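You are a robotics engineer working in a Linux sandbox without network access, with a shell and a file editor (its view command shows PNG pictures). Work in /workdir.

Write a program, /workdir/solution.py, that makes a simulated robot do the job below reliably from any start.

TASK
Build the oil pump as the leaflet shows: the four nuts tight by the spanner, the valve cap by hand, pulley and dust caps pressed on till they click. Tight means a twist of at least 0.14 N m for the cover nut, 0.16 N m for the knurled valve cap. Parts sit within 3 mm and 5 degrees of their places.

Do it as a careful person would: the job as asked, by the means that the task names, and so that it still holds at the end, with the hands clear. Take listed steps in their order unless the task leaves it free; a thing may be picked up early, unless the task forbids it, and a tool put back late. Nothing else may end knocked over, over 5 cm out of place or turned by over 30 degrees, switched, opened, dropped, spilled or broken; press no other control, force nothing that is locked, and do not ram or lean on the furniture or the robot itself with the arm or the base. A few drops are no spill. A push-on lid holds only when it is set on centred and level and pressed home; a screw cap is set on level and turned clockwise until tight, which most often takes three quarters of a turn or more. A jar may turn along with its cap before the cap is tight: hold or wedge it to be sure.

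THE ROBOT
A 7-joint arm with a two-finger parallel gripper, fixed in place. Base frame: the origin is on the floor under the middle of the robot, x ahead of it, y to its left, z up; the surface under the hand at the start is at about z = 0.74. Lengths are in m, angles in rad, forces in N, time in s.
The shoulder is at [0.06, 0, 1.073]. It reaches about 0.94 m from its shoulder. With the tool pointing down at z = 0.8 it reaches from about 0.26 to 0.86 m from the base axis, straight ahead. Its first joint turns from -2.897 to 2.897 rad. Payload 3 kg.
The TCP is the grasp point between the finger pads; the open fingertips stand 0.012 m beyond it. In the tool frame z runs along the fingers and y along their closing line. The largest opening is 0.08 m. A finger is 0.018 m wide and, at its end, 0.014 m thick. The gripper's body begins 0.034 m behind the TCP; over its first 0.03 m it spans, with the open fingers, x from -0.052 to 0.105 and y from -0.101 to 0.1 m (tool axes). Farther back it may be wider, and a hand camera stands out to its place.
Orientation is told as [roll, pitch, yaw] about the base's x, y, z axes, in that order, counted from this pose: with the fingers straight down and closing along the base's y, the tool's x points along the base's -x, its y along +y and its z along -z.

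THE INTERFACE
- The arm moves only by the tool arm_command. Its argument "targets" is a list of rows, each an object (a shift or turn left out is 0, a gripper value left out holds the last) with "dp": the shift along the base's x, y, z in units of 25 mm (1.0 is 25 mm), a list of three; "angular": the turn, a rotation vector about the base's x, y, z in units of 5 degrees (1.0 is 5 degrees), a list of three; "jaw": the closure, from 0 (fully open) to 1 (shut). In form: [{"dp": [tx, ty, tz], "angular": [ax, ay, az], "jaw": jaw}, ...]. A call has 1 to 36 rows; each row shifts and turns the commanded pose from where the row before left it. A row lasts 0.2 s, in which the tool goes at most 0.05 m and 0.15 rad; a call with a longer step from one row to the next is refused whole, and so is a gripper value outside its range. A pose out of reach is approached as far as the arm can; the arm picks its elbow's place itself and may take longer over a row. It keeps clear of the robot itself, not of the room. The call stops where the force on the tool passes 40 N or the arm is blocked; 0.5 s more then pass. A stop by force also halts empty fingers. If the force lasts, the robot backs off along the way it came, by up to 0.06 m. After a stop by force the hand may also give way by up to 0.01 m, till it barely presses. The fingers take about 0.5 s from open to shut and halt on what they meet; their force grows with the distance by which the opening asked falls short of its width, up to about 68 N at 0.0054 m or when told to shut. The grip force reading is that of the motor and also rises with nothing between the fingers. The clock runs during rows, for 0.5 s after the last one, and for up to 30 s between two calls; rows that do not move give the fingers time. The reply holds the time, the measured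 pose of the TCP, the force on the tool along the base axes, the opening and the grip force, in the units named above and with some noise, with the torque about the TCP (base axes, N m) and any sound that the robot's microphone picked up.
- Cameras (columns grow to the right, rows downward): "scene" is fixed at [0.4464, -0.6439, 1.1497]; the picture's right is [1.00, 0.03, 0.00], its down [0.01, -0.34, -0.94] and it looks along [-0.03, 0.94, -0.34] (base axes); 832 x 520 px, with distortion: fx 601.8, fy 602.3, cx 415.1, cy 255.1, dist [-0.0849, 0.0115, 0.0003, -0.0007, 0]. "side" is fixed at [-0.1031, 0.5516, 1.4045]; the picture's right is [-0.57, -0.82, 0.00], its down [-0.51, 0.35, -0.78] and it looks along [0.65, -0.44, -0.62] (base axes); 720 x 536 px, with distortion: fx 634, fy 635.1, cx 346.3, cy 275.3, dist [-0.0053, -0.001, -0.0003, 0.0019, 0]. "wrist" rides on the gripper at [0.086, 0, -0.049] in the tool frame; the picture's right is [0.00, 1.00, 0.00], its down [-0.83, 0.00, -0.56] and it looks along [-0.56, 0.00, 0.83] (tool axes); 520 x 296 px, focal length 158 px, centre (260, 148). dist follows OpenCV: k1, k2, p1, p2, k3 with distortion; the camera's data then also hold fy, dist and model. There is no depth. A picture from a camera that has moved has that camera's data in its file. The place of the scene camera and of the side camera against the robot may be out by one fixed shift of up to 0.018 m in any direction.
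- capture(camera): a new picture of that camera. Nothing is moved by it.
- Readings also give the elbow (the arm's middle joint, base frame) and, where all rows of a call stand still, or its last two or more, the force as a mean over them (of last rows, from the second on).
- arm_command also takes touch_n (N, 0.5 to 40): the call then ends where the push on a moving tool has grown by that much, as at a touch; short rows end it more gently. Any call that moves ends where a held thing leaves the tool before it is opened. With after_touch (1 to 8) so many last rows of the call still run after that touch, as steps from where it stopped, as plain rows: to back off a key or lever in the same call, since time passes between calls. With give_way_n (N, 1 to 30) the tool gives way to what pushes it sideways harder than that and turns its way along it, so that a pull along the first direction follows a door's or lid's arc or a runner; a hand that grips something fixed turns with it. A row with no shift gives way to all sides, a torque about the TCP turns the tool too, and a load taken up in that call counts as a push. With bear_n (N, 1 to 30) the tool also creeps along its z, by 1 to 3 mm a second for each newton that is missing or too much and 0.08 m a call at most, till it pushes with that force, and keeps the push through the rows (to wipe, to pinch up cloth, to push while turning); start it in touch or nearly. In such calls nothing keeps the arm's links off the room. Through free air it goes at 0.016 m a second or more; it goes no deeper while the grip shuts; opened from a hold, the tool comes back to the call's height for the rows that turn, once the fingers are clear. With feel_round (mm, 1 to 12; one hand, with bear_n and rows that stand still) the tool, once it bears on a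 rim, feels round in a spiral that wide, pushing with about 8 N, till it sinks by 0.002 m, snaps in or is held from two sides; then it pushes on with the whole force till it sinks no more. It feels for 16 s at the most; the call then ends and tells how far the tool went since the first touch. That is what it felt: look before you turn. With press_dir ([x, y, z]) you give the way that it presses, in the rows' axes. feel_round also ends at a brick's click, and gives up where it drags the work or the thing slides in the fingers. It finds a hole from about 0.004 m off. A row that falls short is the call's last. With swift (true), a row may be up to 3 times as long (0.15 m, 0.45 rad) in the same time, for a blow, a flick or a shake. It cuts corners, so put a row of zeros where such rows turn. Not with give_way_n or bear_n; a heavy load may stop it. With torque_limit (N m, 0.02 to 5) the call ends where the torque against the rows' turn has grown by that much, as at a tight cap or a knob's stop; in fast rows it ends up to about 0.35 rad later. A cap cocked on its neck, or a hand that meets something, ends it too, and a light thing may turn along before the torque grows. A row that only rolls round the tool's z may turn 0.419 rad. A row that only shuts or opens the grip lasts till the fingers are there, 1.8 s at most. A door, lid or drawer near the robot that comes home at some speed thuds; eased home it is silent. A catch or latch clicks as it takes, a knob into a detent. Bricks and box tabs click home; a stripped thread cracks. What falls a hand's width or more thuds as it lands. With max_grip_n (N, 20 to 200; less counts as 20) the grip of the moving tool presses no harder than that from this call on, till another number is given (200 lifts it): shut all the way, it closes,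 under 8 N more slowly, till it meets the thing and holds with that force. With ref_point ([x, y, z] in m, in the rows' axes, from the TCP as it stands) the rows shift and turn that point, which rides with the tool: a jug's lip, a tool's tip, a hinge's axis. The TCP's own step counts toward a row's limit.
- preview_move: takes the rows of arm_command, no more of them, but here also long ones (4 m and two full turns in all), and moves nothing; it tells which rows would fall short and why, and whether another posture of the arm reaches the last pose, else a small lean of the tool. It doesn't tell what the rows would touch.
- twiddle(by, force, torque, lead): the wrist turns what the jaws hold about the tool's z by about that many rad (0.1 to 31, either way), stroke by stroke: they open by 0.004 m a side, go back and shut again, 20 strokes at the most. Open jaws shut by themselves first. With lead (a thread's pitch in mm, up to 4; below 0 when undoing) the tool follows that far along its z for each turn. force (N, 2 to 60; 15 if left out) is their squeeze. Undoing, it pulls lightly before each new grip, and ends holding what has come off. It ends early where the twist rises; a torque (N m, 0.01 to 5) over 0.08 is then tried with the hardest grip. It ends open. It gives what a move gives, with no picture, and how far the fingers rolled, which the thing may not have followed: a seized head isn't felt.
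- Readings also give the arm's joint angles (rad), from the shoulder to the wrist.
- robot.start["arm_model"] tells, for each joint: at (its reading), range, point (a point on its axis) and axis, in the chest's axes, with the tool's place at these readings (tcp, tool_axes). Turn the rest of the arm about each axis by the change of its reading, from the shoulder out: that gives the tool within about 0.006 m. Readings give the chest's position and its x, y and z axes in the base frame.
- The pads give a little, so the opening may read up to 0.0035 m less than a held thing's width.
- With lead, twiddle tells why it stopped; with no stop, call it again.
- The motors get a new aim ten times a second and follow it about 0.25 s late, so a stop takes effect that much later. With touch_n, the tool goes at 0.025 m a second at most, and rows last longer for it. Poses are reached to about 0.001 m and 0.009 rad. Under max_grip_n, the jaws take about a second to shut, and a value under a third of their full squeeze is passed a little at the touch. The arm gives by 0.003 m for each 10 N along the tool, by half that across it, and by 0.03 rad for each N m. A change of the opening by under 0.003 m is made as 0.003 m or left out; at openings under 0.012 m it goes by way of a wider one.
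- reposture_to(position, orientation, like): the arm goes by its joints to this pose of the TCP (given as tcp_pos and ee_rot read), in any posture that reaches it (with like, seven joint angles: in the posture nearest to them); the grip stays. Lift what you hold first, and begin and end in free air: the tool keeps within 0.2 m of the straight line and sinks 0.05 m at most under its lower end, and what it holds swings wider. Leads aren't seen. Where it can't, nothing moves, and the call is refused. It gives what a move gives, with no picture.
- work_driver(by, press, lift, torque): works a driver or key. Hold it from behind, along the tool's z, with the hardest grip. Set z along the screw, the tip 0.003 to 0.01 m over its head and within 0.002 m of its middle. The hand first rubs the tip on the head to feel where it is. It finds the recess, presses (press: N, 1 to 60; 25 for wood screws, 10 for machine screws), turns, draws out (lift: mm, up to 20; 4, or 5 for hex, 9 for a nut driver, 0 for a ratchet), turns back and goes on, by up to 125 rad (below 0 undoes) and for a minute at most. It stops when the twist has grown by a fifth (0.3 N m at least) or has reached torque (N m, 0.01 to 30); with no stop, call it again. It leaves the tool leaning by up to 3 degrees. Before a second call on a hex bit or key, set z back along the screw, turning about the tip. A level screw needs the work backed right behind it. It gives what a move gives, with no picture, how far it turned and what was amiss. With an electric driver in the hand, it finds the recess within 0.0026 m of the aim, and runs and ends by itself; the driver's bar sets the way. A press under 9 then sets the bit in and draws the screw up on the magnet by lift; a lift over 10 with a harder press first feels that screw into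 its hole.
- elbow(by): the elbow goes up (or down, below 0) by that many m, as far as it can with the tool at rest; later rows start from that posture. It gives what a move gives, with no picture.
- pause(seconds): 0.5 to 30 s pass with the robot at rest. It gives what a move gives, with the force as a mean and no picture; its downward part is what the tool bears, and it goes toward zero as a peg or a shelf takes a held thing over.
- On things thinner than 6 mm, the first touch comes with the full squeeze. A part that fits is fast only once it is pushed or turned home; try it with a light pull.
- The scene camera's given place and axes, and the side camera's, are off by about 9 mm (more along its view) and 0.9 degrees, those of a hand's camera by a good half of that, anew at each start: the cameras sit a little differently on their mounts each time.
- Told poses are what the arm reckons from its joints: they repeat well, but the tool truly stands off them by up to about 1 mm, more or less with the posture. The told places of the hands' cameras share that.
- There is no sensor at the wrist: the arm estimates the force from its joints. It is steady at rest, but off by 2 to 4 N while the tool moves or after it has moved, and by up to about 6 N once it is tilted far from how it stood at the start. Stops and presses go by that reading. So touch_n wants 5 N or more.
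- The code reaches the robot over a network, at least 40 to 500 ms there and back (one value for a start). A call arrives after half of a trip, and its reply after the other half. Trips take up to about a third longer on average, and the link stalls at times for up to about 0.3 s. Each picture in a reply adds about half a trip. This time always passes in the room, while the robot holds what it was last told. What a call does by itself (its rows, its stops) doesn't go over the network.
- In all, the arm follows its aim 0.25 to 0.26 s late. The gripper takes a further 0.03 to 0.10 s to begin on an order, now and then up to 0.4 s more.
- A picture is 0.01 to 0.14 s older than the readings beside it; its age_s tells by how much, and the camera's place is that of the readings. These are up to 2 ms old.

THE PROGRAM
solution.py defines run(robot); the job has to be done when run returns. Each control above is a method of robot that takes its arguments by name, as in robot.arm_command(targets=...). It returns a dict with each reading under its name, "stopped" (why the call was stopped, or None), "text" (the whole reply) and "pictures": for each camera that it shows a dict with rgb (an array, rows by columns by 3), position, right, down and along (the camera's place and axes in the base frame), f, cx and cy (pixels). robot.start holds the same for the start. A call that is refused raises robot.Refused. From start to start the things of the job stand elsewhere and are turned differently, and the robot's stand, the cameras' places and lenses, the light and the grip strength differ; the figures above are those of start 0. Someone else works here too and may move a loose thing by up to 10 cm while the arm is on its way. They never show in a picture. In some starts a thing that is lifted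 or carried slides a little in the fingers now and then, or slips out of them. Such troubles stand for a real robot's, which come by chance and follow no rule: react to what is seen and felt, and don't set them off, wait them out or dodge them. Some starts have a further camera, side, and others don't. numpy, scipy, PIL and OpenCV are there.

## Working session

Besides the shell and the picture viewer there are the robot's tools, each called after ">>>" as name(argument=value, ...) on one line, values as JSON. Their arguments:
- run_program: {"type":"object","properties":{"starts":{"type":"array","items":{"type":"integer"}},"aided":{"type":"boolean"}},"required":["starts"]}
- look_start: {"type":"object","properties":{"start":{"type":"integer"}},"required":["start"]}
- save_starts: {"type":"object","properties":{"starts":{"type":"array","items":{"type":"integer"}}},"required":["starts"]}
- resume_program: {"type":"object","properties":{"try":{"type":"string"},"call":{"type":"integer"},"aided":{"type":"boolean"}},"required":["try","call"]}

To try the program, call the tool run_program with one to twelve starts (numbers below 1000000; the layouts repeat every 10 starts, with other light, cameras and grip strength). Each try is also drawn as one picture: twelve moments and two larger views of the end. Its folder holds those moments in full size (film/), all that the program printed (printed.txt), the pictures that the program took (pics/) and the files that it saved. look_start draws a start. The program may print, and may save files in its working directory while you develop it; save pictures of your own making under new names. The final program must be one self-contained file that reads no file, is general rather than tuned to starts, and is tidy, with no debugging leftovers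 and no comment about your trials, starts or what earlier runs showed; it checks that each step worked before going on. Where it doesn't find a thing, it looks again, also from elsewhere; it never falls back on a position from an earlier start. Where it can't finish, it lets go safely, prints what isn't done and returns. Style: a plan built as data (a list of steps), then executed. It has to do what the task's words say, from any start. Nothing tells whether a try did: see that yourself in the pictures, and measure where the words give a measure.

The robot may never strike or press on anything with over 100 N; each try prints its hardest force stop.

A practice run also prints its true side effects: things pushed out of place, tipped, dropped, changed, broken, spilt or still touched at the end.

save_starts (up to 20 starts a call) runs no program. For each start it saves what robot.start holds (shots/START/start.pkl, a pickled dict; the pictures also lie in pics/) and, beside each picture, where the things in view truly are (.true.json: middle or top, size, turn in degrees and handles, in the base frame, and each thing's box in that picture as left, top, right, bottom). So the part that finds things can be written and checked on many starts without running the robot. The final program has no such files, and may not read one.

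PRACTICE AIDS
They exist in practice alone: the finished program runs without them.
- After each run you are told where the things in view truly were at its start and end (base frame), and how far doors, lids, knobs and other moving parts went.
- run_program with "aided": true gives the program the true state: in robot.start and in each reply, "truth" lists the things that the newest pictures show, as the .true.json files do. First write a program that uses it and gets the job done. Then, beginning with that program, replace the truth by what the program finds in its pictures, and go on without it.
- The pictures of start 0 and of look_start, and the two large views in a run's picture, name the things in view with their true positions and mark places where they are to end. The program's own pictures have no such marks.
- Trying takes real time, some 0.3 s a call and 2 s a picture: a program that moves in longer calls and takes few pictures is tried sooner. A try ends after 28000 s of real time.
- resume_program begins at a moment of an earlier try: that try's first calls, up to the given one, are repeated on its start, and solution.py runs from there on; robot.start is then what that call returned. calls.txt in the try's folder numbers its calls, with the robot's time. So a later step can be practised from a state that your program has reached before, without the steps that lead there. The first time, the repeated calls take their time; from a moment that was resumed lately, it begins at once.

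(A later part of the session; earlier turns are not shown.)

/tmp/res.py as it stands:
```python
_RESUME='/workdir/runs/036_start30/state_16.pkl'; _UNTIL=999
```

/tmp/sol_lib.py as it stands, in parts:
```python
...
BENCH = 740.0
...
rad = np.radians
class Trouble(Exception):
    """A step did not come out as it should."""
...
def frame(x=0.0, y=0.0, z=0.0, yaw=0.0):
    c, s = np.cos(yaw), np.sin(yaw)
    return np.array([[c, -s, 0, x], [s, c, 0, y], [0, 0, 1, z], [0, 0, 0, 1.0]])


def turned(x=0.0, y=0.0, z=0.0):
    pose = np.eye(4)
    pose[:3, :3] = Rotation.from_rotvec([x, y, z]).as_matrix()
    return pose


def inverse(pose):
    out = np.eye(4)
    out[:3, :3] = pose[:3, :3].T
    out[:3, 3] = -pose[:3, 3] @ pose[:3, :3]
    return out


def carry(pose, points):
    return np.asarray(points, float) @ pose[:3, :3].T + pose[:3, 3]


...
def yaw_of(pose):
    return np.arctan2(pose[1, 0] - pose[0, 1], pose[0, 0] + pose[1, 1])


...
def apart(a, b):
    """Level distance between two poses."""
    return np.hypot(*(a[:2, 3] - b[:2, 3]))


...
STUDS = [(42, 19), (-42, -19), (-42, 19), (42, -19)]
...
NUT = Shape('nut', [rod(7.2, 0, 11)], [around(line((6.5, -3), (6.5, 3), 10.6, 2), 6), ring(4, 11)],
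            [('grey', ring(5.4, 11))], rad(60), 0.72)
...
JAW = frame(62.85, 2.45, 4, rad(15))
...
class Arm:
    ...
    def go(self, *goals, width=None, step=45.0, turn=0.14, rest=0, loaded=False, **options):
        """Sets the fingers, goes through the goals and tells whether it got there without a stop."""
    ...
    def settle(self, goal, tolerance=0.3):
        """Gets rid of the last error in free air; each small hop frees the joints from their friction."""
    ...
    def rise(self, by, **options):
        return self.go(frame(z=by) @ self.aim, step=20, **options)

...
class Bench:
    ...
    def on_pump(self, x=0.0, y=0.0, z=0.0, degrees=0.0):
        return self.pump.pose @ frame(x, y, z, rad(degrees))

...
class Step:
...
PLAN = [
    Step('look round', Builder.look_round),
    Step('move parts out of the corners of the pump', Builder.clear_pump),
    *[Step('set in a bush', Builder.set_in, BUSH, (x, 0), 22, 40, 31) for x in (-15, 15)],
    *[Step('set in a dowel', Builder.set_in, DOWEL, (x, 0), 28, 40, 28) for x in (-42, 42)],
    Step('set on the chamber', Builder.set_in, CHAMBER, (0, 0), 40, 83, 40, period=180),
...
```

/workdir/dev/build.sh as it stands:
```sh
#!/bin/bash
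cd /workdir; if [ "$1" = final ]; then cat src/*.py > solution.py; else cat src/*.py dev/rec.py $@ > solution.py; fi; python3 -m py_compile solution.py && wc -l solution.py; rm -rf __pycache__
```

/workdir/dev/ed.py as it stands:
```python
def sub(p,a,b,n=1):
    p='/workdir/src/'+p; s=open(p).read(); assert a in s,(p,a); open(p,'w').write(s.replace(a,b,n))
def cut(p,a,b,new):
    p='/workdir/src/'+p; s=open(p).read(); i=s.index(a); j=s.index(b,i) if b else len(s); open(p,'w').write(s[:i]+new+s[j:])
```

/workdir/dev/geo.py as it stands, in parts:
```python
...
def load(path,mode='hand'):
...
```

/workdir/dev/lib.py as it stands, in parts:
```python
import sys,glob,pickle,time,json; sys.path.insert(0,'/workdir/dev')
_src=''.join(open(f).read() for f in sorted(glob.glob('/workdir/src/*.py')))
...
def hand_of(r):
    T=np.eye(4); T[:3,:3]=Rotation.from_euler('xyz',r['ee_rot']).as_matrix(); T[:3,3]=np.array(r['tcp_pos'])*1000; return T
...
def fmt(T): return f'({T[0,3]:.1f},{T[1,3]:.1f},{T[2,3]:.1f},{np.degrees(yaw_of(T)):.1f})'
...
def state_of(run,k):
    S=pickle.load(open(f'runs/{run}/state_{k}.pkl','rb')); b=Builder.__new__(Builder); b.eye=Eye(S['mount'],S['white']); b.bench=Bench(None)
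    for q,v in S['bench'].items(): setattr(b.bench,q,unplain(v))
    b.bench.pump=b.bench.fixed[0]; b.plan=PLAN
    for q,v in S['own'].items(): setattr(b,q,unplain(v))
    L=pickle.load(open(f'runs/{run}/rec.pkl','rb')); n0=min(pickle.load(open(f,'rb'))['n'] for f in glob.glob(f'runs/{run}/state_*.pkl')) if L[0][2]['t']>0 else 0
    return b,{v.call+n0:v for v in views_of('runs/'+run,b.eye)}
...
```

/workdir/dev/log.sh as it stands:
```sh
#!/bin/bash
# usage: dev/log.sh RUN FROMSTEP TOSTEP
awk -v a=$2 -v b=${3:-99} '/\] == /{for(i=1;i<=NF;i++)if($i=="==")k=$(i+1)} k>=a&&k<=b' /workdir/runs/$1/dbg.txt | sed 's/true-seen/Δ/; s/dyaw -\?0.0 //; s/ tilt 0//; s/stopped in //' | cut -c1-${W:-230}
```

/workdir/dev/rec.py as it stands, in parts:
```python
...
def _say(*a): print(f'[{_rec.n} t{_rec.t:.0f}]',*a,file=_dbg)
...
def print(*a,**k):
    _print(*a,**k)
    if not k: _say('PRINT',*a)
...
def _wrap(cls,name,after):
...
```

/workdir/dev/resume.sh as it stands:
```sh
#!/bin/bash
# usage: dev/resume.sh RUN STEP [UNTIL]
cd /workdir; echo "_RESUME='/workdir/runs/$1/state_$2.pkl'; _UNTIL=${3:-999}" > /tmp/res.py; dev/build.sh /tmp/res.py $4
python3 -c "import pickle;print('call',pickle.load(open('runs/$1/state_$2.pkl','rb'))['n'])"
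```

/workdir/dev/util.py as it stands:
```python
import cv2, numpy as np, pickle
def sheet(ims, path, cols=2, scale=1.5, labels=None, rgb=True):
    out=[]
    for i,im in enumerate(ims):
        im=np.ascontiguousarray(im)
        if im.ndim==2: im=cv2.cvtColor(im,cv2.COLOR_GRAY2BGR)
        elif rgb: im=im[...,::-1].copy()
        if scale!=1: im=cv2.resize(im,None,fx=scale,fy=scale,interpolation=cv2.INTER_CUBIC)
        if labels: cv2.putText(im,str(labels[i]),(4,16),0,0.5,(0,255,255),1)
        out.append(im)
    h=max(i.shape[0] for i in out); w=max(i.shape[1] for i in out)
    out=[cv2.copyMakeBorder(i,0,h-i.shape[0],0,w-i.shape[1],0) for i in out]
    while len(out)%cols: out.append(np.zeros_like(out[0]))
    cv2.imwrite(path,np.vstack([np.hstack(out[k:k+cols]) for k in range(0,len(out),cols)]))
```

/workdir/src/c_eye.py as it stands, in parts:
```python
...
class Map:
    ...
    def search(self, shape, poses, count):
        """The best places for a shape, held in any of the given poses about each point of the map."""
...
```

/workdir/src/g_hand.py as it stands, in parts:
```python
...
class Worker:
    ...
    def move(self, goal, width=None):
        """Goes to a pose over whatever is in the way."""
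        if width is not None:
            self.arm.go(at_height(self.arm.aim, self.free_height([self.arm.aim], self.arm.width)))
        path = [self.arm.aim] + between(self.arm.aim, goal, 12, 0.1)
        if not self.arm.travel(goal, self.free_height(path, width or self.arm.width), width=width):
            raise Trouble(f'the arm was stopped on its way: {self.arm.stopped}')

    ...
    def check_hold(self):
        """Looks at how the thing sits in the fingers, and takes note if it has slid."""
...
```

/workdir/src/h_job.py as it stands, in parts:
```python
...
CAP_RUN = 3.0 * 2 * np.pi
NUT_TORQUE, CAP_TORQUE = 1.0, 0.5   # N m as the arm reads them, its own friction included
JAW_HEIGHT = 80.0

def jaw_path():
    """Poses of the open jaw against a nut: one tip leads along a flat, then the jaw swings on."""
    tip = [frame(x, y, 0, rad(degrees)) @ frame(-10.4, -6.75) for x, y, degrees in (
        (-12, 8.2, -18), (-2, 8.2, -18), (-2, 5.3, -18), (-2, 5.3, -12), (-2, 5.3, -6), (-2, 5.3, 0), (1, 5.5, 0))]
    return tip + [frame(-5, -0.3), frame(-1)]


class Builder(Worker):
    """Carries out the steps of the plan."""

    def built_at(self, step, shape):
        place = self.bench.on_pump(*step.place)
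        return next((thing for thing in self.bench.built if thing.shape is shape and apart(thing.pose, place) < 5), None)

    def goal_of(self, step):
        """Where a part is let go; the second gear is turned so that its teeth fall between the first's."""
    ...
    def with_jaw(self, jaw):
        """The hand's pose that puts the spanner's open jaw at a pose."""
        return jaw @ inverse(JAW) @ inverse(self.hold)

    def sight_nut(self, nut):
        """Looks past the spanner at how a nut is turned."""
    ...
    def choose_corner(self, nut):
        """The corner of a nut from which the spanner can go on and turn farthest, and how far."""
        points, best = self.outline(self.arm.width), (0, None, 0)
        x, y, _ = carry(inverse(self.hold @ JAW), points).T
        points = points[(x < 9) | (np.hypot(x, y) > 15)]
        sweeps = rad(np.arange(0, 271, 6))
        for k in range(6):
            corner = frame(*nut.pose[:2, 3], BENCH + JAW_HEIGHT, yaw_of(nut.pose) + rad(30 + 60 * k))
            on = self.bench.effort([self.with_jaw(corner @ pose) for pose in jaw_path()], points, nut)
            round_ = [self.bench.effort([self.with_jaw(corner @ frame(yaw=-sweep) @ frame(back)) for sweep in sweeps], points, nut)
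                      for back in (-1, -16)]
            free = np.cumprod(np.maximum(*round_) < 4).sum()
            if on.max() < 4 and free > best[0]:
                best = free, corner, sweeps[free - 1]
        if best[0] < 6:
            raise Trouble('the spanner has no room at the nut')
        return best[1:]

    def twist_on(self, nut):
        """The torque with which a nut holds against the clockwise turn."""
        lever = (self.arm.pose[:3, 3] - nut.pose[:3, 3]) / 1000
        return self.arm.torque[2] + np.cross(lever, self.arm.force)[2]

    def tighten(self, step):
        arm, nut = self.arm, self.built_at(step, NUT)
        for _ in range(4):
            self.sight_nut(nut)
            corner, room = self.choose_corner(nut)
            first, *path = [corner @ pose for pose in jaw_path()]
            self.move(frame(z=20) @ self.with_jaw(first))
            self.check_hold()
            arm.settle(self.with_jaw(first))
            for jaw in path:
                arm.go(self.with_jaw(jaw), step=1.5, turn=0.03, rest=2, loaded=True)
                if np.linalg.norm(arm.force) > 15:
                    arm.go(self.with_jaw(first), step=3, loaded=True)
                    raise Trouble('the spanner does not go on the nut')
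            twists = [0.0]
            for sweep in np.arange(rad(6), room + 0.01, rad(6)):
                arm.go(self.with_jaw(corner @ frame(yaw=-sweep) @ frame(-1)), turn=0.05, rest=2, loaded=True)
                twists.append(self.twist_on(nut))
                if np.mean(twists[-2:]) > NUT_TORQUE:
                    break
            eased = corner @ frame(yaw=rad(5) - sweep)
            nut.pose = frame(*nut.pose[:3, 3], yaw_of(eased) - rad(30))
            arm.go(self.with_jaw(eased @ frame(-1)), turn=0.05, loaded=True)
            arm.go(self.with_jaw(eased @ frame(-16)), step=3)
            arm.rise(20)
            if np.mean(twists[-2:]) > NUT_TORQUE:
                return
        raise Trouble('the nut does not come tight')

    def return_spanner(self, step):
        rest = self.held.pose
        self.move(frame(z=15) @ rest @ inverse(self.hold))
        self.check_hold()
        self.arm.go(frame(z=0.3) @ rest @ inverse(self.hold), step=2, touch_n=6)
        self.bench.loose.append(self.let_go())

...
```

>>> resume_program(try="036_start30", call=677, aided=true)

```text
start 30: the program ran to its end; ended at 2264 s after 707 calls; force stops 0; side effects: pump spanner is still touched; picture: runs/038_start30/film.png
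truly, at the start (base frame, m): bronze bush middle [0.61, 0.187, 0.749], turned 179.0 degrees; dowel pin middle [0.356, -0.103, 0.765], turned -85.0 degrees; bronze bush middle [0.646, 0.154, 0.749], turned -109.0 degrees; dowel pin middle [0.361, -0.155, 0.765], turned -85.0 degrees; shaft seal middle [0.582, -0.002, 0.745], turned -87.0 degrees; gear chamber middle [0.353, 0.446, 0.764], turned -96.0 degrees; copper gasket middle [0.452, 0.436, 0.767], turned -96.0 degrees; pump cover middle [0.557, 0.426, 0.764], turned -96.0 degrees; long-shaft gear middle [0.404, 0.104, 0.779], turned -151.0 degrees; short-shaft gear middle [0.325, 0.126, 0.763], turned 132.0 degrees; valve piston middle [0.359, 0.238, 0.748], turned -173.0 degrees; valve spring middle [0.51, -0.141, 0.765], turned -85.0 degrees; cover nut middle [0.406, -0.099, 0.759], turned -85.0 degrees; cover nut middle [0.411, -0.15, 0.759], turned -85.0 degrees; cover nut middle [0.462, 0.058, 0.755], turned 43.0 degrees; cover nut middle [0.46, -0.146, 0.759], turned -85.0 degrees
truly, at the end (base frame, m): shaft seal middle [0.582, -0.002, 0.745], turned -87.0 degrees; gear chamber middle [0.485, 0.143, 0.79], turned -90.0 degrees; copper gasket middle [0.485, 0.144, 0.801], turned -90.0 degrees; pump cover middle [0.485, 0.144, 0.812], turned -90.0 degrees; long-shaft gear middle [0.404, 0.104, 0.779], turned -151.0 degrees; short-shaft gear middle [0.325, 0.126, 0.763], turned 132.0 degrees; valve piston middle [0.359, 0.238, 0.748], turned -173.0 degrees; valve spring middle [0.51, -0.142, 0.765], turned -85.0 degrees; cover nut middle [0.406, 0.0, 0.746], turned -164.0 degrees; cover nut middle [0.466, 0.102, 0.82], turned 75.0 degrees; cover nut middle [0.504, 0.102, 0.819], turned -3.0 degrees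; cover nut middle [0.504, 0.186, 0.82], turned 165.0 degrees; knurled valve cap middle [0.56, -0.142, 0.762], turned -85.0 degrees; drive pulley middle [0.491, 0.322, 0.762], turned -96.0 degrees; dust cap middle [0.646, 0.01, 0.747], turned 29.0 degrees; dust cap middle [0.613, -0.132, 0.761], turned -85.0 degrees
tighten a nut: the spanner does not go on the nut
tighten a nut: the spanner does not go on the nut
tighten a nut: the spanner does not go on the nut
tighten a nut: the nut does not come tight
tighten a nut: the nut does not come tight
tighten a nut: the nut does not come tight
tighten a nut: the nut does not come tight
tighten a nut: the nut does not come tight
not done: tighten a nut, tighten a nut, tighten a nut, put the spanner back, set in the piston, set in the spring, screw on the valve cap, set in the shaft seal, press on the pulley, press on a dust cap, press on a dust cap
```

```bash
cd /workdir; dev/log.sh 038_start30 16
```

```text
[677 t0] == 16 tighten a nut (42, 19) cpu 0
[679 t1028] nut (41.8,18.9,74.3|-162.2) 1.12 Δ [0.4, -0.3, 0.3] dyaw -1.8
[679 t1028] corner (42.0,19.0,80.1|-72.2) 162.0 Δ [0.3, -0.1, 0.2] dyaw -1.8
[681 t1033] hold seen [0.0, -0.0, 0.0] [0.0, -0.0, -0.0] 0.96  w13.0 (0.2,0.2,-8.9|0.1|0.0,-0.4)
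[693 t1056] PRINT tighten a nut: the spanner does not go on the nut
[695 t1061] nut (41.6,18.7,74.2|-146.5) 1.11 Δ [0.6, -0.5, 0.4] dyaw -0.5
[695 t1061] corner (42.0,19.0,80.1|-56.5) 174.0 Δ [0.3, -0.1, 0.2] dyaw -0.5
[697 t1067] hold seen [0.0, 0.0, 0.0] [-0.0, 0.0, -0.0] 0.91  w13.0 (0.0,-0.0,-8.9|0.0|-0.2,0.9)
[709 t1090] PRINT tighten a nut: the spanner does not go on the nut
[711 t1095] nut (41.9,19.2,74.3|-133.5) 1.05 Δ [0.1, -0.1, 0.3] dyaw 2.5
[711 t1095] corner (42.0,19.0,80.1|-43.5) 192.0 Δ [0.3, -0.1, 0.2] dyaw 2.5
[713 t1102] hold seen [0.0, 0.0, 0.0] [0.0, 0.0, 0.0] 1.00  w12.9 (3.9,-0.2,-8.5|0.0|-0.5,0.4)
[725 t1124] PRINT tighten a nut: the spanner does not go on the nut
[727 t1130] nut (42.3,19.2,74.5|-121.3) 1.05 Δ [0.1, 0.2, 0.1] dyaw 2.3
[727 t1130] corner (42.0,19.0,80.1|-91.3) 144.0 Δ [0.3, -0.1, 0.2] dyaw 2.3
[729 t1136] hold seen [-0.0, -0.0, 0.0] [-0.0, 0.0, 0.0] 0.91  w12.9 (3.8,-0.2,-8.6|-0.0|-0.7,1.4)
-0.22 0.07 0.01 0.01 0.00 0.26 0.10 0.18 0.19 0.10 0.28 -0.02 0.18 0.18 0.17 0.07 0.15 -0.07 0.13 0.13 0.26 -0.03 0.01 0.14 [768 t1201] nut (41.8,19.0,74.2|98.8) 1.12 Δ [0.3, -0.3, -0.6] dyaw 1.2
[768 t1201] corner (42.0,19.0,80.1|-51.2) 180.0 Δ [0.3, -0.1, -0.8] dyaw 1.2
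[770 t1207] hold seen [0.0, 0.0, 0.0] [0.0, 0.0, 0.0] 0.95  w12.9 (3.9,-0.3,-8.7|0.0|-1.0,1.1)
-0.12 -0.02 -0.37 -0.12 0.26 -0.10 -0.04 -0.04 -0.02 0.11 -0.10 0.22 0.13 0.06 0.17 0.40 0.50 0.40 0.70 0.68 0.71 1.23 1.12 [806 t1269] == 17 tighten a nut (-42, -19) cpu 3
[808 t1272] nut (-42.9,-19.2,74.0|-66.6) 0.39 Δ [38.5, -1.0, 0.4] dyaw 21.6
[808 t1272] corner (-42.0,-19.0,79.9|120.4) 90.0 Δ [38.3, -0.1, 0.0] dyaw -15.3
[810 t1275] hold seen [-0.0, -0.0, 0.0] [0.0, -0.0, 0.0] 0.87  w12.7 (3.9,-0.3,-8.2|0.2|-1.0,1.8)
-0.30 0.17 -0.12 -0.01 0.03 -0.18 0.03 -0.07 0.00 -0.17 -0.07 -0.07 0.04 -0.07 -0.25 [842 t1329] nut (-42.8,-19.3,74.1|54.0) 0.39 Δ [38.6, -0.9, 0.3] dyaw 21.0
[842 t1329] corner (-42.0,-19.0,79.9|95.4) 60.0 Δ [38.3, -0.1, 0.0] dyaw 9.7
[844 t1333] hold seen [0.0, 0.0, 0.0] [0.0, 0.0, 0.0] 0.95  w12.7 (3.9,-0.2,-8.1|0.0|-0.7,1.7)
0.15 -0.03 0.04 -0.08 -0.13 0.03 -0.04 -0.07 -0.11 -0.09 [871 t1379] nut (-42.4,-19.3,74.1|48.0) 0.36 Δ [38.6, -0.5, 0.3] dyaw 27.0
[871 t1379] corner (-42.0,-19.0,79.9|100.4) 66.0 Δ [38.3, -0.1, 0.0] dyaw 4.7
[873 t1382] hold seen [-0.0, 0.0, 0.0] [-0.0, 0.0, 0.0] 0.96  w12.7 (3.9,-0.2,-8.1|-0.0|-0.5,1.6)
-0.06 0.06 -0.10 -0.09 -0.22 0.10 -0.01 -0.07 -0.03 -0.10 -0.01 [900 t1428] nut (-42.4,-19.2,74.3|5.1) 0.32 Δ [38.5, -0.4, 0.1] dyaw 10.0
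[900 t1428] corner (-42.0,-19.0,79.9|99.4) 66.0 Δ [38.3, -0.1, 0.0] dyaw 5.7
[902 t1432] hold seen [0.0, 0.0, 0.0] [0.0, -0.0, -0.0] 0.95  w12.7 (4.0,-0.2,-8.1|-0.0|-0.4,1.6)
0.13 0.12 0.17 0.14 -0.01 -0.03 -0.07 0.08 -0.21 -0.12 -0.02 [928 t1476] PRINT tighten a nut: the nut does not come tight
[930 t1480] nut (-42.5,-19.5,74.1|24.6) 0.29 Δ [38.8, -0.6, 0.3] dyaw -9.6
[930 t1480] corner (-42.0,-19.0,79.9|98.4) 66.0 Δ [38.3, -0.1, 0.0] dyaw 6.7
[932 t1483] hold seen [0.0, 0.0, 0.0] [-0.0, -0.0, 0.0] 0.98  w12.7 (4.0,-0.1,-8.2|0.0|-0.2,1.5)
0.15 -0.02 -0.28 -0.08 0.01 -0.09 -0.01 -0.03 -0.13 0.00 -0.11 [960 t1530] nut (-42.0,-19.9,74.2|15.9) 0.36 Δ [39.2, -0.1, 0.2] dyaw -0.9
[960 t1530] corner (-42.0,-19.0,79.9|97.4) 66.0 Δ [38.3, -0.1, 0.0] dyaw 7.7
[962 t1534] hold seen [-0.0, -0.0, -0.0] [0.0, -0.0, -0.0] 0.99  w12.7 (4.0,-0.1,-8.3|-0.0|-0.1,1.5)
0.10 0.00 0.07 0.02 -0.06 0.08 -0.03 -0.02 -0.09 0.11 -0.06 [987 t1578] nut (-42.8,-19.3,74.0|62.7) 0.37 Δ [38.6, -0.9, 0.4] dyaw 12.4
[987 t1578] corner (-42.0,-19.0,79.9|96.4) 66.0 Δ [38.3, -0.1, 0.0] dyaw 8.7
[989 t1581] hold seen [0.0, -0.0, 0.0] [-0.0, 0.0, -0.0] 0.93  w12.3 (7.7,-0.2,-8.1|0.0|-0.1,0.3)
0.03 0.10 0.12 -0.09 -0.01 -0.10 -0.00 -0.17 -0.23 -0.01 -0.08 [1017 t1629] nut (-42.6,-19.4,74.0|50.7) 0.31 Δ [38.7, -0.7, 0.4] dyaw 24.3
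[1017 t1629] corner (-42.0,-19.0,79.9|95.4) 60.0 Δ [38.3, -0.1, 0.0] dyaw 9.7
[1019 t1632] hold seen [-0.0, 0.0, 0.0] [0.0, -0.0, -0.0] 0.97  w12.3 (7.8,-0.1,-8.0|0.0|-0.0,0.3)
0.16 0.02 -0.02 0.00 0.01 -0.03 -0.09 0.07 -0.09 -0.19 [1044 t1674] PRINT tighten a nut: the nut does not come tight
[1046 t1678] nut (-42.6,-19.3,74.1|48.3) 0.33 Δ [38.5, -0.6, 0.3] dyaw 26.7
[1046 t1678] corner (-42.0,-19.0,79.9|100.4) 66.0 Δ [38.3, -0.1, 0.0] dyaw 4.7
[1048 t1682] hold seen [0.0, -0.0, -0.0] [0.0, -0.0, -0.0] 0.97  w12.3 (7.8,-0.1,-8.0|0.0|0.0,0.2)
0.06 -0.21 -0.05 -0.08 -0.00 0.09 -0.15 0.16 -0.12 -0.15 -0.16 [1076 t1730] nut (-42.8,-19.4,74.0|48.3) 0.34 Δ [38.7, -0.8, 0.4] dyaw 26.7
[1076 t1730] corner (-42.0,-19.0,79.9|99.4) 66.0 Δ [38.3, -0.1, 0.0] dyaw 5.7
[1078 t1733] hold seen [0.0, 0.0, -0.0] [0.0, 0.0, -0.0] 0.96  w12.3 (7.8,-0.1,-8.0|-0.0|0.1,0.2)
0.06 -0.10 -0.16 -0.05 -0.08 -0.05 0.12 -0.13 -0.02 0.08 -0.33 [1106 t1781] nut (-42.6,-19.3,74.1|12.5) 0.35 Δ [38.6, -0.7, 0.3] dyaw 2.5
[1106 t1781] corner (-42.0,-19.0,79.9|98.4) 66.0 Δ [38.3, -0.1, 0.0] dyaw 6.7
[1108 t1784] hold seen [-0.0, 0.0, 0.0] [0.0, 0.0, 0.0] 0.94  w12.3 (10.7,-0.0,-7.9|0.1|0.3,0.2)
-0.02 -0.07 -0.10 0.15 -0.01 -0.03 -0.20 -0.12 0.07 -0.06 -0.15 [1134 t1830] nut (-42.3,-20.3,74.1|53.7) 0.32 Δ [39.6, -0.4, 0.3] dyaw 21.3
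[1134 t1830] corner (-42.0,-19.0,79.9|97.4) 66.0 Δ [38.3, -0.1, 0.0] dyaw 7.7
[1136 t1833] hold seen [0.0, -0.0, 0.0] [0.0, 0.0, -0.0] 0.93  w12.3 (10.6,-0.1,-8.0|0.0|0.5,0.2)
0.15 -0.00 0.09 0.01 -0.08 -0.14 -0.15 -0.08 -0.10 -0.24 -0.04 [1160 t1875] PRINT tighten a nut: the nut does not come tight
[1162 t1878] nut (-42.7,-19.4,74.1|44.1) 0.35 Δ [38.7, -0.8, 0.3] dyaw -29.1
[1162 t1878] corner (-42.0,-19.0,79.9|96.4) 60.0 Δ [38.3, -0.1, 0.0] dyaw 8.7
[1164 t1882] hold seen [0.0, -0.0, -0.0] [0.0, 0.0, -0.0] 0.94  w12.3 (10.8,-0.0,-8.2|-0.0|0.6,0.2)
0.10 -0.26 0.04 0.06 0.03 -0.14 -0.11 -0.10 -0.08 -0.25 [1189 t1926] nut (-42.5,-19.6,74.2|27.0) 0.35 Δ [38.9, -0.6, 0.2] dyaw -12.0
[1189 t1926] corner (-42.0,-19.0,79.9|101.4) 66.0 Δ [38.3, -0.1, 0.0] dyaw 3.7
[1191 t1929] hold seen [-0.0, 0.0, 0.0] [0.0, 0.0, 0.0] 0.94  w12.3 (10.6,0.0,-7.9|0.0|0.7,0.3)
0.04 -0.06 0.05 -0.06 -0.20 0.07 0.12 -0.19 -0.09 -0.07 -0.17 [1216 t1973] nut (-42.6,-19.4,74.2|13.5) 0.36 Δ [38.6, -0.7, 0.2] dyaw 1.5
[1216 t1973] corner (-42.0,-19.0,79.9|100.4) 66.0 Δ [38.3, -0.1, 0.0] dyaw 4.7
[1218 t1976] hold seen [-0.0, 0.0, 0.0] [-0.0, -0.0, 0.0] 0.93  w12.3 (10.6,0.0,-8.0|0.0|0.7,0.3)
0.13 -0.03 0.02 -0.02 0.06 -0.20 0.02 -0.13 -0.18 -0.17 -0.03 [1244 t2021] nut (-42.5,-19.4,74.0|7.5) 0.31 Δ [38.6, -0.6, 0.4] dyaw 7.5
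[1244 t2021] corner (-42.0,-19.0,79.9|99.4) 66.0 Δ [38.3, -0.1, 0.0] dyaw 5.7
[1246 t2024] hold seen [0.0, 0.0, 0.0] [-0.0, -0.0, 0.0] 0.98  w12.2 (12.1,0.0,-8.0|0.0|0.7,0.3)
-0.02 0.17 0.21 0.09 0.07 -0.06 -0.18 -0.34 -0.15 -0.18 -0.01 [1270 t2066] PRINT tighten a nut: the nut does not come tight
[1272 t2070] nut (-43.1,-18.9,74.0|19.5) 0.38 Δ [38.2, -1.2, 0.5] dyaw -4.4
[1272 t2070] corner (-42.0,-19.0,79.9|98.4) 66.0 Δ [38.3, -0.1, 0.0] dyaw 6.7
[1274 t2073] hold seen [-0.0, 0.0, 0.0] [-0.0, -0.0, 0.0] 0.93  w12.2 (15.4,-0.0,-7.8|0.0|0.7,0.4)
0.09 0.22 0.05 0.08 0.04 0.24 -0.02 -0.02 0.05 0.00 -0.28 [1300 t2119] nut (-42.2,-20.1,74.1|11.8) 0.33 Δ [39.4, -0.3, 0.3] dyaw 3.2
[1300 t2119] corner (-42.0,-19.0,79.9|97.4) 66.0 Δ [38.3, -0.1, 0.0] dyaw 7.7
[1302 t2122] hold seen [-0.0, 0.0, 0.0] [0.0, 0.0, 0.0] 0.93  w12.2 (15.4,0.0,-7.7|0.0|0.6,0.3)
0.06 0.10 0.06 -0.02 -0.01 -0.14 -0.13 -0.15 -0.02 -0.15 -0.10 [1328 t2168] nut (-42.9,-19.3,73.9|7.7) 0.32 Δ [38.6, -1.0, 0.5] dyaw 7.3
[1328 t2168] corner (-42.0,-19.0,79.9|96.4) 60.0 Δ [38.3, -0.1, 0.0] dyaw 8.7
[1330 t2171] hold seen [0.0, 0.0, 0.0] [-0.0, -0.0, 0.0] 0.90  w12.1 (18.9,0.0,-8.0|0.0|0.6,1.3)
0.07 -0.03 0.03 0.09 -0.16 -0.03 -0.07 -0.22 -0.03 -0.13 [1356 t2216] nut (-42.7,-19.5,74.1|47.8) 0.38 Δ [38.8, -0.8, 0.3] dyaw 27.2
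[1356 t2216] corner (-42.0,-19.0,79.9|101.4) 66.0 Δ [38.3, -0.1, 0.0] dyaw 3.7
[1358 t2219] hold seen [0.0, -0.0, -0.0] [0.0, 0.0, 0.0] 0.91  w12.1 (18.8,-0.0,-7.9|-0.0|0.6,1.4)
0.07 0.09 0.15 0.02 0.07 -0.18 -0.10 -0.12 -0.25 -0.06 0.14 [1383 t2262] PRINT tighten a nut: the nut does not come tight
[1383 t2262] PRINT not done: tighten a nut, tighten a nut, tighten a nut, put the spanner back, set in the piston, set in the spring, screw on the valve cap, set in the shaft seal, press on the pulley, press on a dust cap, press o
[1384 t2264] end real 1020
```

```bash
cd /workdir && cat > dev/t20.py <<'EOF'
from lib import *
import re
run=sys.argv[1]; a,z=map(int,sys.argv[3:5])
b,V=state_of(run,int(sys.argv[2]))
L=pickle.load(open(f'runs/{run}/rec.pkl','rb')); n0=min(pickle.load(open(f,'rb'))['n'] for f in glob.glob(f'runs/{run}/state_*.pkl')) if L[0][2]['t']>0 else 0
ev={}
for l in open(f'runs/{run}/dbg.txt'):
    m=re.search(r'\[(\d+) t\d+\] corner \(([^)]*)\)',l)
    if m: x,y,zz,yaw=map(float,re.split('[,|]',m[2])); ev[int(m[1])]=('c',b.bench.on_pump(x,y,0,yaw))
    m=re.search(r'\[(\d+) t\d+\] hold seen.*\(([^)]*)\)',l)
    if m: q=list(map(float,re.split('[,|]',m[2])))+[0,0]; ev[int(m[1])]=('h',frame(*q[:3],rad(q[3]))@turned(rad(q[4]),rad(q[5])))
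C=np.eye(4); hold=b.hold
for i,(n,kw,r) in enumerate(L):
    if i+n0 in ev:
        if ev[i+n0][0]=='c': C=ev[i+n0][1]
        else: hold=ev[i+n0][1]
    if a<=i+n0<=z and 'tcp_pos' in r:
        H=hand_of(r); J=H@hold@JAW
        R=C[:3,:3].T
        if apart(J,C)<26 and J[2,3]<BENCH+90: print(i+n0,'jaw',fmt(inverse(C)@J),'tip',carry(inverse(C)@J,[10.4,6.75,0])[:2].round(1),'F',(R@np.array(r.get('mean force',r['contact_force']))).round(1),'Tz',r['torque'][2])
EOF
python3 dev/t20.py 038_start30 16 677 742 | awk '!/jaw \(-2[3-5]/';  python3 dev/t20.py 038_start30 16 768 783| awk '!/jaw \(-2[3-5]/'
```

```text
686 jaw (-14.1,4.8,79.8,-17.9) tip [-2.1  8.1] F [-1.8  1.1 -1.3] Tz -0.06
687 jaw (-13.6,3.8,79.3,-17.5) tip [-1.6  7.1] F [-0.6  3.8 -0.9] Tz 0.1
688 jaw (-13.9,2.2,79.9,-11.7) tip [-2.4  6.7] F [-0.4  4.6 -0.6] Tz 0.21
689 jaw (-13.5,0.9,80.0,-5.8) tip [-2.5  6.5] F [-2.   5.7 -0.4] Tz 0.12
690 jaw (-13.2,-0.5,80.0,0.3) tip [-2.9  6.3] F [-4.   4.7 -1.3] Tz 0.04
691 jaw (-13.1,-0.3,80.4,0.1) tip [-2.7  6.4] F [-11.4   4.6  -1.9] Tz -0.29
692 jaw (-12.5,-0.2,81.4,-0.3) tip [-2.1  6.4] F [-21.1   4.3  -1.6] Tz -0.27
702 jaw (-13.9,5.0,80.4,-18.3) tip [-1.9  8.1] F [-1.9  1.8 -0.7] Tz -0.03
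703 jaw (-14.2,3.5,80.3,-17.9) tip [-2.2  6.7] F [-2.6  5.  -1.7] Tz 0.19
704 jaw (-13.5,2.1,80.3,-12.0) tip [-1.9  6.5] F [-0.7  4.5 -0.3] Tz 0.32
705 jaw (-13.4,0.7,80.4,-6.0) tip [-2.4  6.3] F [-2.7  5.7 -1.6] Tz 0.23
706 jaw (-13.4,-0.6,80.4,0.1) tip [-3.   6.2] F [-3.9  4.3 -1.4] Tz 0.11
707 jaw (-13.2,-0.7,80.7,0.1) tip [-2.8  6. ] F [-10.8   3.7  -2.8] Tz 0.14
708 jaw (-12.8,-0.4,81.3,-0.1) tip [-2.3  6.3] F [-21.7   5.1  -3.3] Tz -0.05
718 jaw (-14.0,5.2,80.6,-18.1) tip [-2.   8.4] F [-0.6  1.2  0.3] Tz -0.08
719 jaw (-13.6,3.3,80.1,-17.9) tip [-1.7  6.5] F [-0.6  4.2  0.1] Tz 0.06
720 jaw (-12.8,2.0,80.2,-11.8) tip [-1.2  6.5] F [-2.6  6.6  0.2] Tz 0.05
721 jaw (-12.9,0.4,80.1,-5.7) tip [-1.8  6.1] F [-3.7  4.8 -0.7] Tz 0.11
722 jaw (-13.0,-1.0,80.3,0.1) tip [-2.6  5.7] F [-4.3  6.  -1.5] Tz 0.18
723 jaw (-13.0,-1.0,80.4,0.1) tip [-2.6  5.8] F [-11.2   7.2  -4. ] Tz -0.02
724 jaw (-12.7,-0.7,81.3,0.1) tip [-2.3  6.1] F [-22.3   6.1  -2.5] Tz -0.3
732 jaw (-14.3,5.3,81.1,-18.0) tip [-2.4  8.5] F [-1.2  1.2 -1.2] Tz 0.02
733 jaw (-14.8,3.3,80.5,-17.9) tip [-2.9  6.5] F [-1.7  1.8 -0.4] Tz 0.03
734 jaw (-13.9,1.8,80.0,-11.8) tip [-2.3  6.3] F [-1.9  2.6 -1.3] Tz -0.01
735 jaw (-13.5,0.7,80.3,-5.9) tip [-2.5  6.3] F [-2.1  2.9 -0.4] Tz 0.08
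736 jaw (-12.3,-0.5,80.1,0.1) tip [-1.9  6.3] F [-2.6  2.2  1.4] Tz 0.04
737 jaw (-8.9,-0.4,80.7,0.2) tip [1.5 6.4] F [-2.9  2.4 -1.6] Tz 0.09
738 jaw (-5.5,-0.4,80.4,0.2) tip [4.9 6.4] F [-2.2  2.3 -1.6] Tz 0.06
739 jaw (-0.8,0.1,80.4,-0.2) tip [9.6 6.8] F [-2.2 -1.8 -0.7] Tz -0.06
740 jaw (-1.1,0.1,80.6,-6.0) tip [9.9 5.7] F [-1.9 -1.3  0.1] Tz -0.34
741 jaw (-1.6,0.5,80.3,-12.1) tip [9.9 4.9] F [-0.8 -2.5 -0.3] Tz -0.11
742 jaw (-1.4,0.5,80.5,-18.2) tip [10.6  3.7] F [-3.8 -2.2 -0.8] Tz -0.25
773 jaw (-13.8,4.8,80.3,-18.2) tip [-1.8  7.9] F [-1.4  1.3 -0.4] Tz -0.03
774 jaw (-13.9,3.1,80.0,-17.9) tip [-1.9  6.3] F [-2.1  4.9  0.1] Tz 0.22
775 jaw (-13.4,1.7,80.2,-11.6) tip [-1.8  6.2] F [-1.2  5.5 -1.2] Tz 0.05
776 jaw (-13.3,0.4,80.6,-6.1) tip [-2.2  6.1] F [-1.2  3.6 -1. ] Tz 0.06
777 jaw (-12.5,-0.7,80.3,0.3) tip [-2.1  6.1] F [-0.3  5.5 -0.6] Tz 0.34
778 jaw (-9.7,-0.7,80.3,0.2) tip [0.7 6.1] F [-1.8  6.   0.1] Tz 0.32
779 jaw (-4.7,-0.6,80.1,-0.2) tip [5.7 6.1] F [-2.2  3.9 -0.4] Tz 0.09
780 jaw (-1.3,-0.7,80.0,-0.3) tip [9.1 6. ] F [-1.8  2.4 -1.8] Tz 0.01
781 jaw (-1.0,-0.3,80.1,-6.2) tip [10.1  5.3] F [-1.9  2.1 -0.1] Tz -0.03
782 jaw (-0.9,-0.0,80.2,-11.9) tip [10.7  4.4] F [-1.8  0.5 -0.7] Tz -0.04
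783 jaw (-0.9,-0.1,79.8,-17.9) tip [11.   3.1] F [-1.4 -0.1 -1. ] Tz -0.42
```

```bash
cd /workdir && cat > /tmp/e.py <<'EOF'
import sys; sys.path.insert(0,'/workdir/dev')
from ed import *
cut('h_job.py',"def jaw_path():","class Builder",'''def jaw_path():
    """Poses of the open jaw against a nut: one tip leads along a flat, then the jaw swings on.

    A loose nut turns with the tip, so the tip creeps forward and the swing goes a little too far.
    """
    tip = [frame(x, y, 0, rad(degrees)) @ frame(-10.4, -6.75) for x, y, degrees in (
        (-12, 8.2, -18), (-3, 8.2, -18), (-2.3, 5.5, -18), (-1.9, 5.5, -9), (-1.4, 5.5, 0), (-1.4, 5.6, 6), (1.5, 5.8, 2))]
    return tip + [frame(-5, -0.3), frame(-1)]


''')
cut('h_job.py',"    def tighten(self, step):","    def return_spanner",'''    def fit_spanner(self, nut):
        """Slides the open jaw onto a nut; returns where it sits and how far it can turn."""
        self.sight_nut(nut)
        corner, room = self.choose_corner(nut)
        first, *path = [corner @ pose for pose in jaw_path()]
        self.move(frame(z=20) @ self.with_jaw(first))
        self.check_hold()
        self.arm.settle(self.with_jaw(first), 0.8)
        for jaw in path:
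            self.arm.go(self.with_jaw(jaw), step=1.5, turn=0.04, rest=2, loaded=True)
            if np.linalg.norm(self.arm.force) > 13:
                self.arm.go(self.with_jaw(first), step=3, loaded=True)
                self.arm.rise(20)
                return corner, 0
        return corner, room

    def tighten(self, step):
        arm, nut = self.arm, self.built_at(step, NUT)
        for _ in range(8):
            corner, room = self.fit_spanner(nut)
            if not room:
                continue
            twists = [0.0, 0.0]
            for sweep in np.arange(rad(6), room + 0.01, rad(6)):
                arm.go(self.with_jaw(corner @ frame(yaw=-sweep) @ frame(-1)), turn=0.06, rest=2, loaded=True)
                twists.append(self.twist_on(nut))
                if np.mean(twists[-3:]) > NUT_TORQUE:
                    break
            eased = corner @ frame(yaw=rad(5) - sweep)
            nut.pose = frame(*nut.pose[:3, 3], yaw_of(eased) - rad(30))
            arm.go(self.with_jaw(eased @ frame(-1)), turn=0.05, loaded=True)
            arm.go(self.with_jaw(eased @ frame(-16)), step=3)
            arm.rise(20)
            if np.mean(twists[-3:]) > NUT_TORQUE:
                return
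        raise Trouble('the nut does not come tight')

''')
sub('h_job.py',"NUT_TORQUE, CAP_TORQUE = 1.0, 0.5","NUT_TORQUE, CAP_TORQUE = 0.7, 0.5")
s=open('/workdir/dev/rec.py').read()
s+="_wrap(Builder,'fit_spanner',lambda s,r,*a:_say('SPANNER ON' if r[1] else 'SPANNER JAM'))\n"
open('/workdir/dev/rec.py','w').write(s)
EOF
python3 /tmp/e.py; cat > /tmp/x.py <<'EOF'
def _test(b,step):
    for k in range(12):
        nut=b.built_at(PLAN[16+(0,2,3)[k%3]],NUT)
        corner,room=b.fit_spanner(nut)
        if room:
            e=corner@frame(yaw=-rad(17))
            b.arm.go(b.with_jaw(e@frame(-1)),turn=.06,loaded=True); b.arm.go(b.with_jaw(e@frame(-16)),step=3); b.arm.rise(20)
    raise SystemExit
PLAN[16]=Step('test',_test,place=STUDS[0])
EOF
dev/resume.sh 036_start30 16 999 /tmp/x.py
```

```text
1578 solution.py
call 677
```

>>> resume_program(try="036_start30", call=677, aided=true)

```text
start 30: the program ran to its end; ended at 1407 s after 184 calls; force stops 0; side effects: pump spanner is still touched; picture: runs/039_start30/film.png
truly, at the start (base frame, m): bronze bush middle [0.61, 0.187, 0.749], turned 179.0 degrees; dowel pin middle [0.356, -0.103, 0.765], turned -85.0 degrees; bronze bush middle [0.646, 0.154, 0.749], turned -109.0 degrees; dowel pin middle [0.361, -0.155, 0.765], turned -85.0 degrees; shaft seal middle [0.582, -0.002, 0.745], turned -87.0 degrees; gear chamber middle [0.353, 0.446, 0.764], turned -96.0 degrees; copper gasket middle [0.452, 0.436, 0.767], turned -96.0 degrees; pump cover middle [0.557, 0.426, 0.764], turned -96.0 degrees; long-shaft gear middle [0.404, 0.104, 0.779], turned -151.0 degrees; short-shaft gear middle [0.325, 0.126, 0.763], turned 132.0 degrees; valve piston middle [0.359, 0.238, 0.748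], turned -173.0 degrees; valve spring middle [0.51, -0.141, 0.765], turned -85.0 degrees; cover nut middle [0.406, -0.099, 0.759], turned -85.0 degrees; cover nut middle [0.411, -0.15, 0.759], turned -85.0 degrees; cover nut middle [0.462, 0.058, 0.755], turned 43.0 degrees; cover nut middle [0.46, -0.146, 0.759], turned -85.0 degrees
truly, at the end (base frame, m): shaft seal middle [0.582, -0.002, 0.745], turned -87.0 degrees; gear chamber middle [0.485, 0.143, 0.79], turned -90.0 degrees; copper gasket middle [0.485, 0.144, 0.801], turned -90.0 degrees; pump cover middle [0.485, 0.144, 0.812], turned -90.0 degrees; long-shaft gear middle [0.404, 0.104, 0.779], turned -151.0 degrees; short-shaft gear middle [0.325, 0.126, 0.763], turned 132.0 degrees; valve piston middle [0.359, 0.238, 0.748], turned -173.0 degrees; valve spring middle [0.51, -0.142, 0.765], turned -85.0 degrees; cover nut middle [0.406, 0.0, 0.746], turned -164.0 degrees; cover nut middle [0.466, 0.102, 0.819], turned 32.0 degrees; cover nut middle [0.504, 0.102, 0.819], turned 177.0 degrees; cover nut middle [0.504, 0.186, 0.82], turned 133.0 degrees; knurled valve cap middle [0.56, -0.142, 0.762], turned -85.0 degrees; drive pulley middle [0.491, 0.322, 0.762], turned -96.0 degrees; dust cap middle [0.646, 0.01, 0.747], turned 29.0 degrees; dust cap middle [0.613, -0.132, 0.761], turned -85.0 degrees
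```

```bash
cd /workdir; dev/log.sh 039_start30 16 | sed 's/hold seen.*\] \(0\|1\)\./hold \1./; s/Δ \[[^]]*\]//' | paste - - - - | sed 's/\[[0-9]* t[0-9]*\]//2g' | cut -c1-220
```

```text
[677 t0] == 16 test (42, 19) cpu 0	 nut (41.8,18.9,74.3|-162.2) 1.12  dyaw -1.8	 corner (42.0,19.0,80.1|-72.2) 162.0  dyaw -1.8	 hold 0.97  w13.0 (0.1,0.2,-8.9|0.1|0.0,-0.4)
[691 t1054] SPANNER JAM	 nut (-42.0,19.0,74.4|-106.8) 1.16  dyaw 1.8	 corner (-42.0,19.0,80.0|-76.8) 54.0  dyaw 1.8	 hold 0.95  w13.0 (0.1,0.3,-8.7|0.2|-0.3,0.4)
[705 t1084] SPANNER JAM	 nut (41.9,-19.0,74.2|-77.2) 1.06  dyaw 2.2	 corner (42.0,-19.0,80.0|-167.2) 144.0  dyaw 2.2	 hold 0.92  w13.0 (0.1,-0.2,-9.3|-0.0|-0.7,1.0)
[718 t1112] SPANNER JAM	 nut (41.8,19.1,74.4|-134.6) 1.14  dyaw 0.6	 corner (42.0,19.0,80.1|-44.6) 186.0  dyaw 0.6	 hold 0.98  w13.0 (0.0,-0.1,-9.0|0.1|-0.9,0.9)
[731 t1140] SPANNER ON	 nut (-41.9,19.0,74.2|-91.1) 1.15  dyaw 0.1	 corner (-42.0,19.0,80.0|-61.1) 72.0  dyaw 0.1	 hold 0.97  w13.0 (1.9,-0.2,-8.8|0.1|-0.9,0.5)
[747 t1175] SPANNER ON	 nut (42.2,-18.9,74.4|-61.8) 1.15  dyaw 2.8	 corner (42.0,-19.0,80.0|-151.8) 162.0  dyaw 2.8	 hold 1.01  w13.0 (2.0,-0.2,-8.8|0.1|-1.3,0.4)
[763 t1207] SPANNER ON	 nut (42.0,19.0,74.3|-91.7) 1.15  dyaw 0.7	 corner (42.0,19.0,80.1|-61.7) 174.0  dyaw 0.7	 hold 0.93  w13.0 (2.0,-0.3,-8.6|0.2|-1.2,0.5)
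[780 t1242] SPANNER JAM	 nut (-42.1,19.1,74.3|-48.3) 1.15  dyaw 0.3	 corner (-42.0,19.0,80.0|-78.3) 54.0  dyaw 0.3	 hold 0.90  w13.0 (1.9,-0.2,-8.7|0.2|-1.5,0.5)
[793 t1271] SPANNER ON	 nut (42.0,-18.9,74.4|-19.0) 1.09  dyaw 2.0	 corner (42.0,-19.0,80.0|-169.0) 144.0  dyaw 2.0	 hold 0.99  w13.0 (2.0,-0.5,-9.2|0.1|-1.7,0.5)
[809 t1303] SPANNER ON	 nut (41.8,19.0,74.3|-78.3) 1.05  dyaw 2.3	 corner (42.0,19.0,80.1|-48.3) 186.0  dyaw 2.3	 hold 1.01  w13.0 (1.9,-0.3,-8.9|-0.0|-2.0,0.5)
[825 t1335] SPANNER ON	 nut (-42.0,19.1,74.3|-62.1) 1.18  dyaw -1.9	 corner (-42.0,19.0,80.0|-92.1) 42.0  dyaw -1.9	 hold 0.97  w13.0 (1.9,-0.2,-8.9|0.1|-1.9,0.4)
[841 t1369] SPANNER ON	 nut (42.0,-19.0,74.4|18.7) 1.18  dyaw -1.6	 corner (42.0,-19.0,80.0|-131.3) 180.0  dyaw -1.6	 hold 0.98  w13.0 (1.9,-0.3,-8.9|0.2|-1.9,0.5)
[858 t1403] SPANNER ON	 end real 458		
```

```bash
cd /workdir && python3 dev/t20.py 039_start30 16 677 792 | awk '!/jaw \(-2[3-5]/ && !/jaw \(-[0-5]\./ && !/jaw \(-1[5-7]/' | sed 's/jaw ([^,]*,[^,]*,//'
```

```text
685 80.3,-8.9) tip [-3.4  6.8] F [-3.   3.3 -1.2] Tz 0.01
686 79.9,0.3) tip [-2.6  6.8] F [-4.1  2.8 -1. ] Tz -0.01
687 79.8,6.1) tip [-2.6  7. ] F [-4.1  3.6 -1.3] Tz 0.05
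688 80.0,2.0) tip [-1.9  6.8] F [-11.5   3.   -2.9] Tz 0.13
689 80.6,-0.5) tip [-1.6  7.3] F [-20.6   3.1  -2.8] Tz -0.08
697 80.6,-17.9) tip [-2.8  8.2] F [-2.4  1.4 -0.9] Tz 0.01
698 79.9,-17.6) tip [-1.7  7.3] F [-3.4  3.5 -0.1] Tz 0.12
699 80.1,-8.6) tip [-1.6  7.2] F [-2.9  5.5 -0.5] Tz 0.12
700 80.5,0.1) tip [-2.4  6.4] F [-5.6  4.  -1.5] Tz 0.0
701 80.2,6.2) tip [-3.1  6.5] F [-7.2  4.2 -3.7] Tz 0.28
702 80.5,2.2) tip [-2.3  6.5] F [-11.7   2.5  -0.7] Tz -0.13
703 81.3,-0.3) tip [-1.8  6.9] F [-21.1   2.2  -2.2] Tz -0.23
711 79.9,-17.7) tip [-2.5  7.9] F [-1.3 -2.2  0.1] Tz -0.16
712 79.5,-17.7) tip [-2.   6.4] F [-0.6  0.4 -0.5] Tz 0.05
713 79.7,-8.8) tip [-1.9  6.2] F [-0.5  1.8 -1.7] Tz 0.04
714 79.6,0.1) tip [-2.6  5.8] F [-5.2  2.1 -0.8] Tz -0.06
715 79.8,6.1) tip [-3.2  5.6] F [-4.6  1.8 -0.2] Tz 0.14
716 80.0,1.9) tip [-2.5  6.1] F [-13.    0.3  -0.8] Tz -0.02
726 80.5,-8.8) tip [-2.   6.6] F [-2.2  5.2 -0.1] Tz 0.17
727 80.1,0.4) tip [-1.2  6.2] F [-1.1  4.3 -0. ] Tz 0.25
728 80.0,6.4) tip [-1.2  6.3] F [-1.2  6.3 -0.3] Tz 0.19
729 79.9,2.4) tip [1.3 6.6] F [-2.7  3.9 -0.5] Tz 0.06
741 80.1,-17.9) tip [-2.5  6.6] F [-1.9  3.6 -1. ] Tz 0.13
742 79.1,-8.6) tip [-2.4  6.6] F [-1.   4.9 -0.1] Tz -0.12
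743 79.6,0.2) tip [-2.1  6.6] F [-1.8  3.3 -0.5] Tz -0.07
744 79.7,6.2) tip [-1.3  6.7] F [-1.1  1.4 -0.8] Tz -0.25
745 79.4,2.2) tip [1.4 6.6] F [-1.5  1.3 -0.2] Tz -0.14
749 80.1,-16.8) tip [-3.   8.9] F [-0.5  1.9  0.2] Tz 0.05
757 80.4,-17.8) tip [-2.9  6.6] F [-1.  -0.3 -0.1] Tz -0.09
758 79.9,-8.8) tip [-2.3  6.6] F [-0.8  2.9 -0.1] Tz 0.11
759 80.3,0.5) tip [-1.6  6.5] F [-1.5  2.  -1.2] Tz 0.15
760 80.1,6.1) tip [-2.4  6.1] F [-1.5  2.2 -0.6] Tz 0.19
761 79.6,2.3) tip [0.5 6.6] F [-3.8  1.3  0.1] Tz 0.13
773 80.2,-17.8) tip [-2.4  6.4] F [-2.4  5.7 -0.7] Tz 0.46
774 80.1,-8.5) tip [-1.9  6.1] F [-1.5  5.3 -0.9] Tz 0.15
775 80.2,0.4) tip [-2.7  6. ] F [-5.7  5.7 -0.8] Tz 0.07
776 80.4,6.4) tip [-3.   5.5] F [-5.5  5.  -0.8] Tz 0.11
777 80.5,2.6) tip [-2.5  5.9] F [-10.4   3.6  -0.7] Tz -0.03
778 80.9,0.3) tip [-2.1  6. ] F [-20.5   3.9  -1.8] Tz -0.23
787 79.7,-17.8) tip [-2.8  6.6] F [-2.   5.1 -1.4] Tz 0.1
788 80.6,-8.9) tip [-2.   6.7] F [-1.3  4.8 -1.7] Tz -0.03
789 79.9,0.1) tip [-1.4  6.5] F [-1.4  3.3 -1. ] Tz 0.06
790 80.1,6.0) tip [-1.   6.7] F [-2.1  4.4  0.4] Tz 0.24
791 80.0,2.0) tip [1.9 6.6] F [-1.4  1.9 -0.8] Tz 0.08
```

```bash
cd /workdir && cat > /tmp/e.py <<'EOF'
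import sys; sys.path.insert(0,'/workdir/dev')
from ed import *
cut('h_job.py',"def jaw_path():","class Builder",'''def jaw_path():
    """Poses of the open jaw against a nut: one tip leads along a flat, then the jaw swings on.

    A loose nut turns under the tip, so the swing is made in one go, creeping forward and a little too far.
    """
    tip = [frame(x, y, 0, rad(degrees)) @ frame(-10.4, -6.75) for x, y, degrees in (
        (-12, 8.0, -15), (-3.6, 8.0, -15), (-2.8, 5.8, -14), (-1.2, 5.8, 3), (1.5, 5.9, 2))]
    return [tip[:1], tip[1:2], tip[2:], [frame(-5, -0.3), frame(-1)]]


''')
sub('h_job.py',"""        first, *path = [corner @ pose for pose in jaw_path()]
        self.move(frame(z=20) @ self.with_jaw(first))
        self.check_hold()
        self.arm.settle(self.with_jaw(first), 0.8)
        for jaw in path:
            self.arm.go(self.with_jaw(jaw), step=1.5, turn=0.04, rest=2, loaded=True)
            if np.linalg.norm(self.arm.force) > 13:
                self.arm.go(self.with_jaw(first), step=3, loaded=True)
""","""        (first,), *legs = [[corner @ pose for pose in leg] for leg in jaw_path()]
        self.move(frame(z=20) @ self.with_jaw(first))
        self.check_hold()
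        self.arm.settle(self.with_jaw(first), 0.8)
        for leg in legs:
            self.arm.go(*map(self.with_jaw, leg), step=4, turn=0.05, rest=2, loaded=True)
            if np.linalg.norm(self.arm.force) > 10:
                self.arm.go(self.with_jaw(first), step=3, loaded=True)
""")
sub('h_job.py',"for pose in jaw_path()], points, nut)","for leg in jaw_path() for pose in leg], points, nut)")
EOF
python3 /tmp/e.py; sed -i 's/range(12)/range(15)/' /tmp/x.py
dev/resume.sh 036_start30 16 999 /tmp/x.py
```

```text
1578 solution.py
call 677
```

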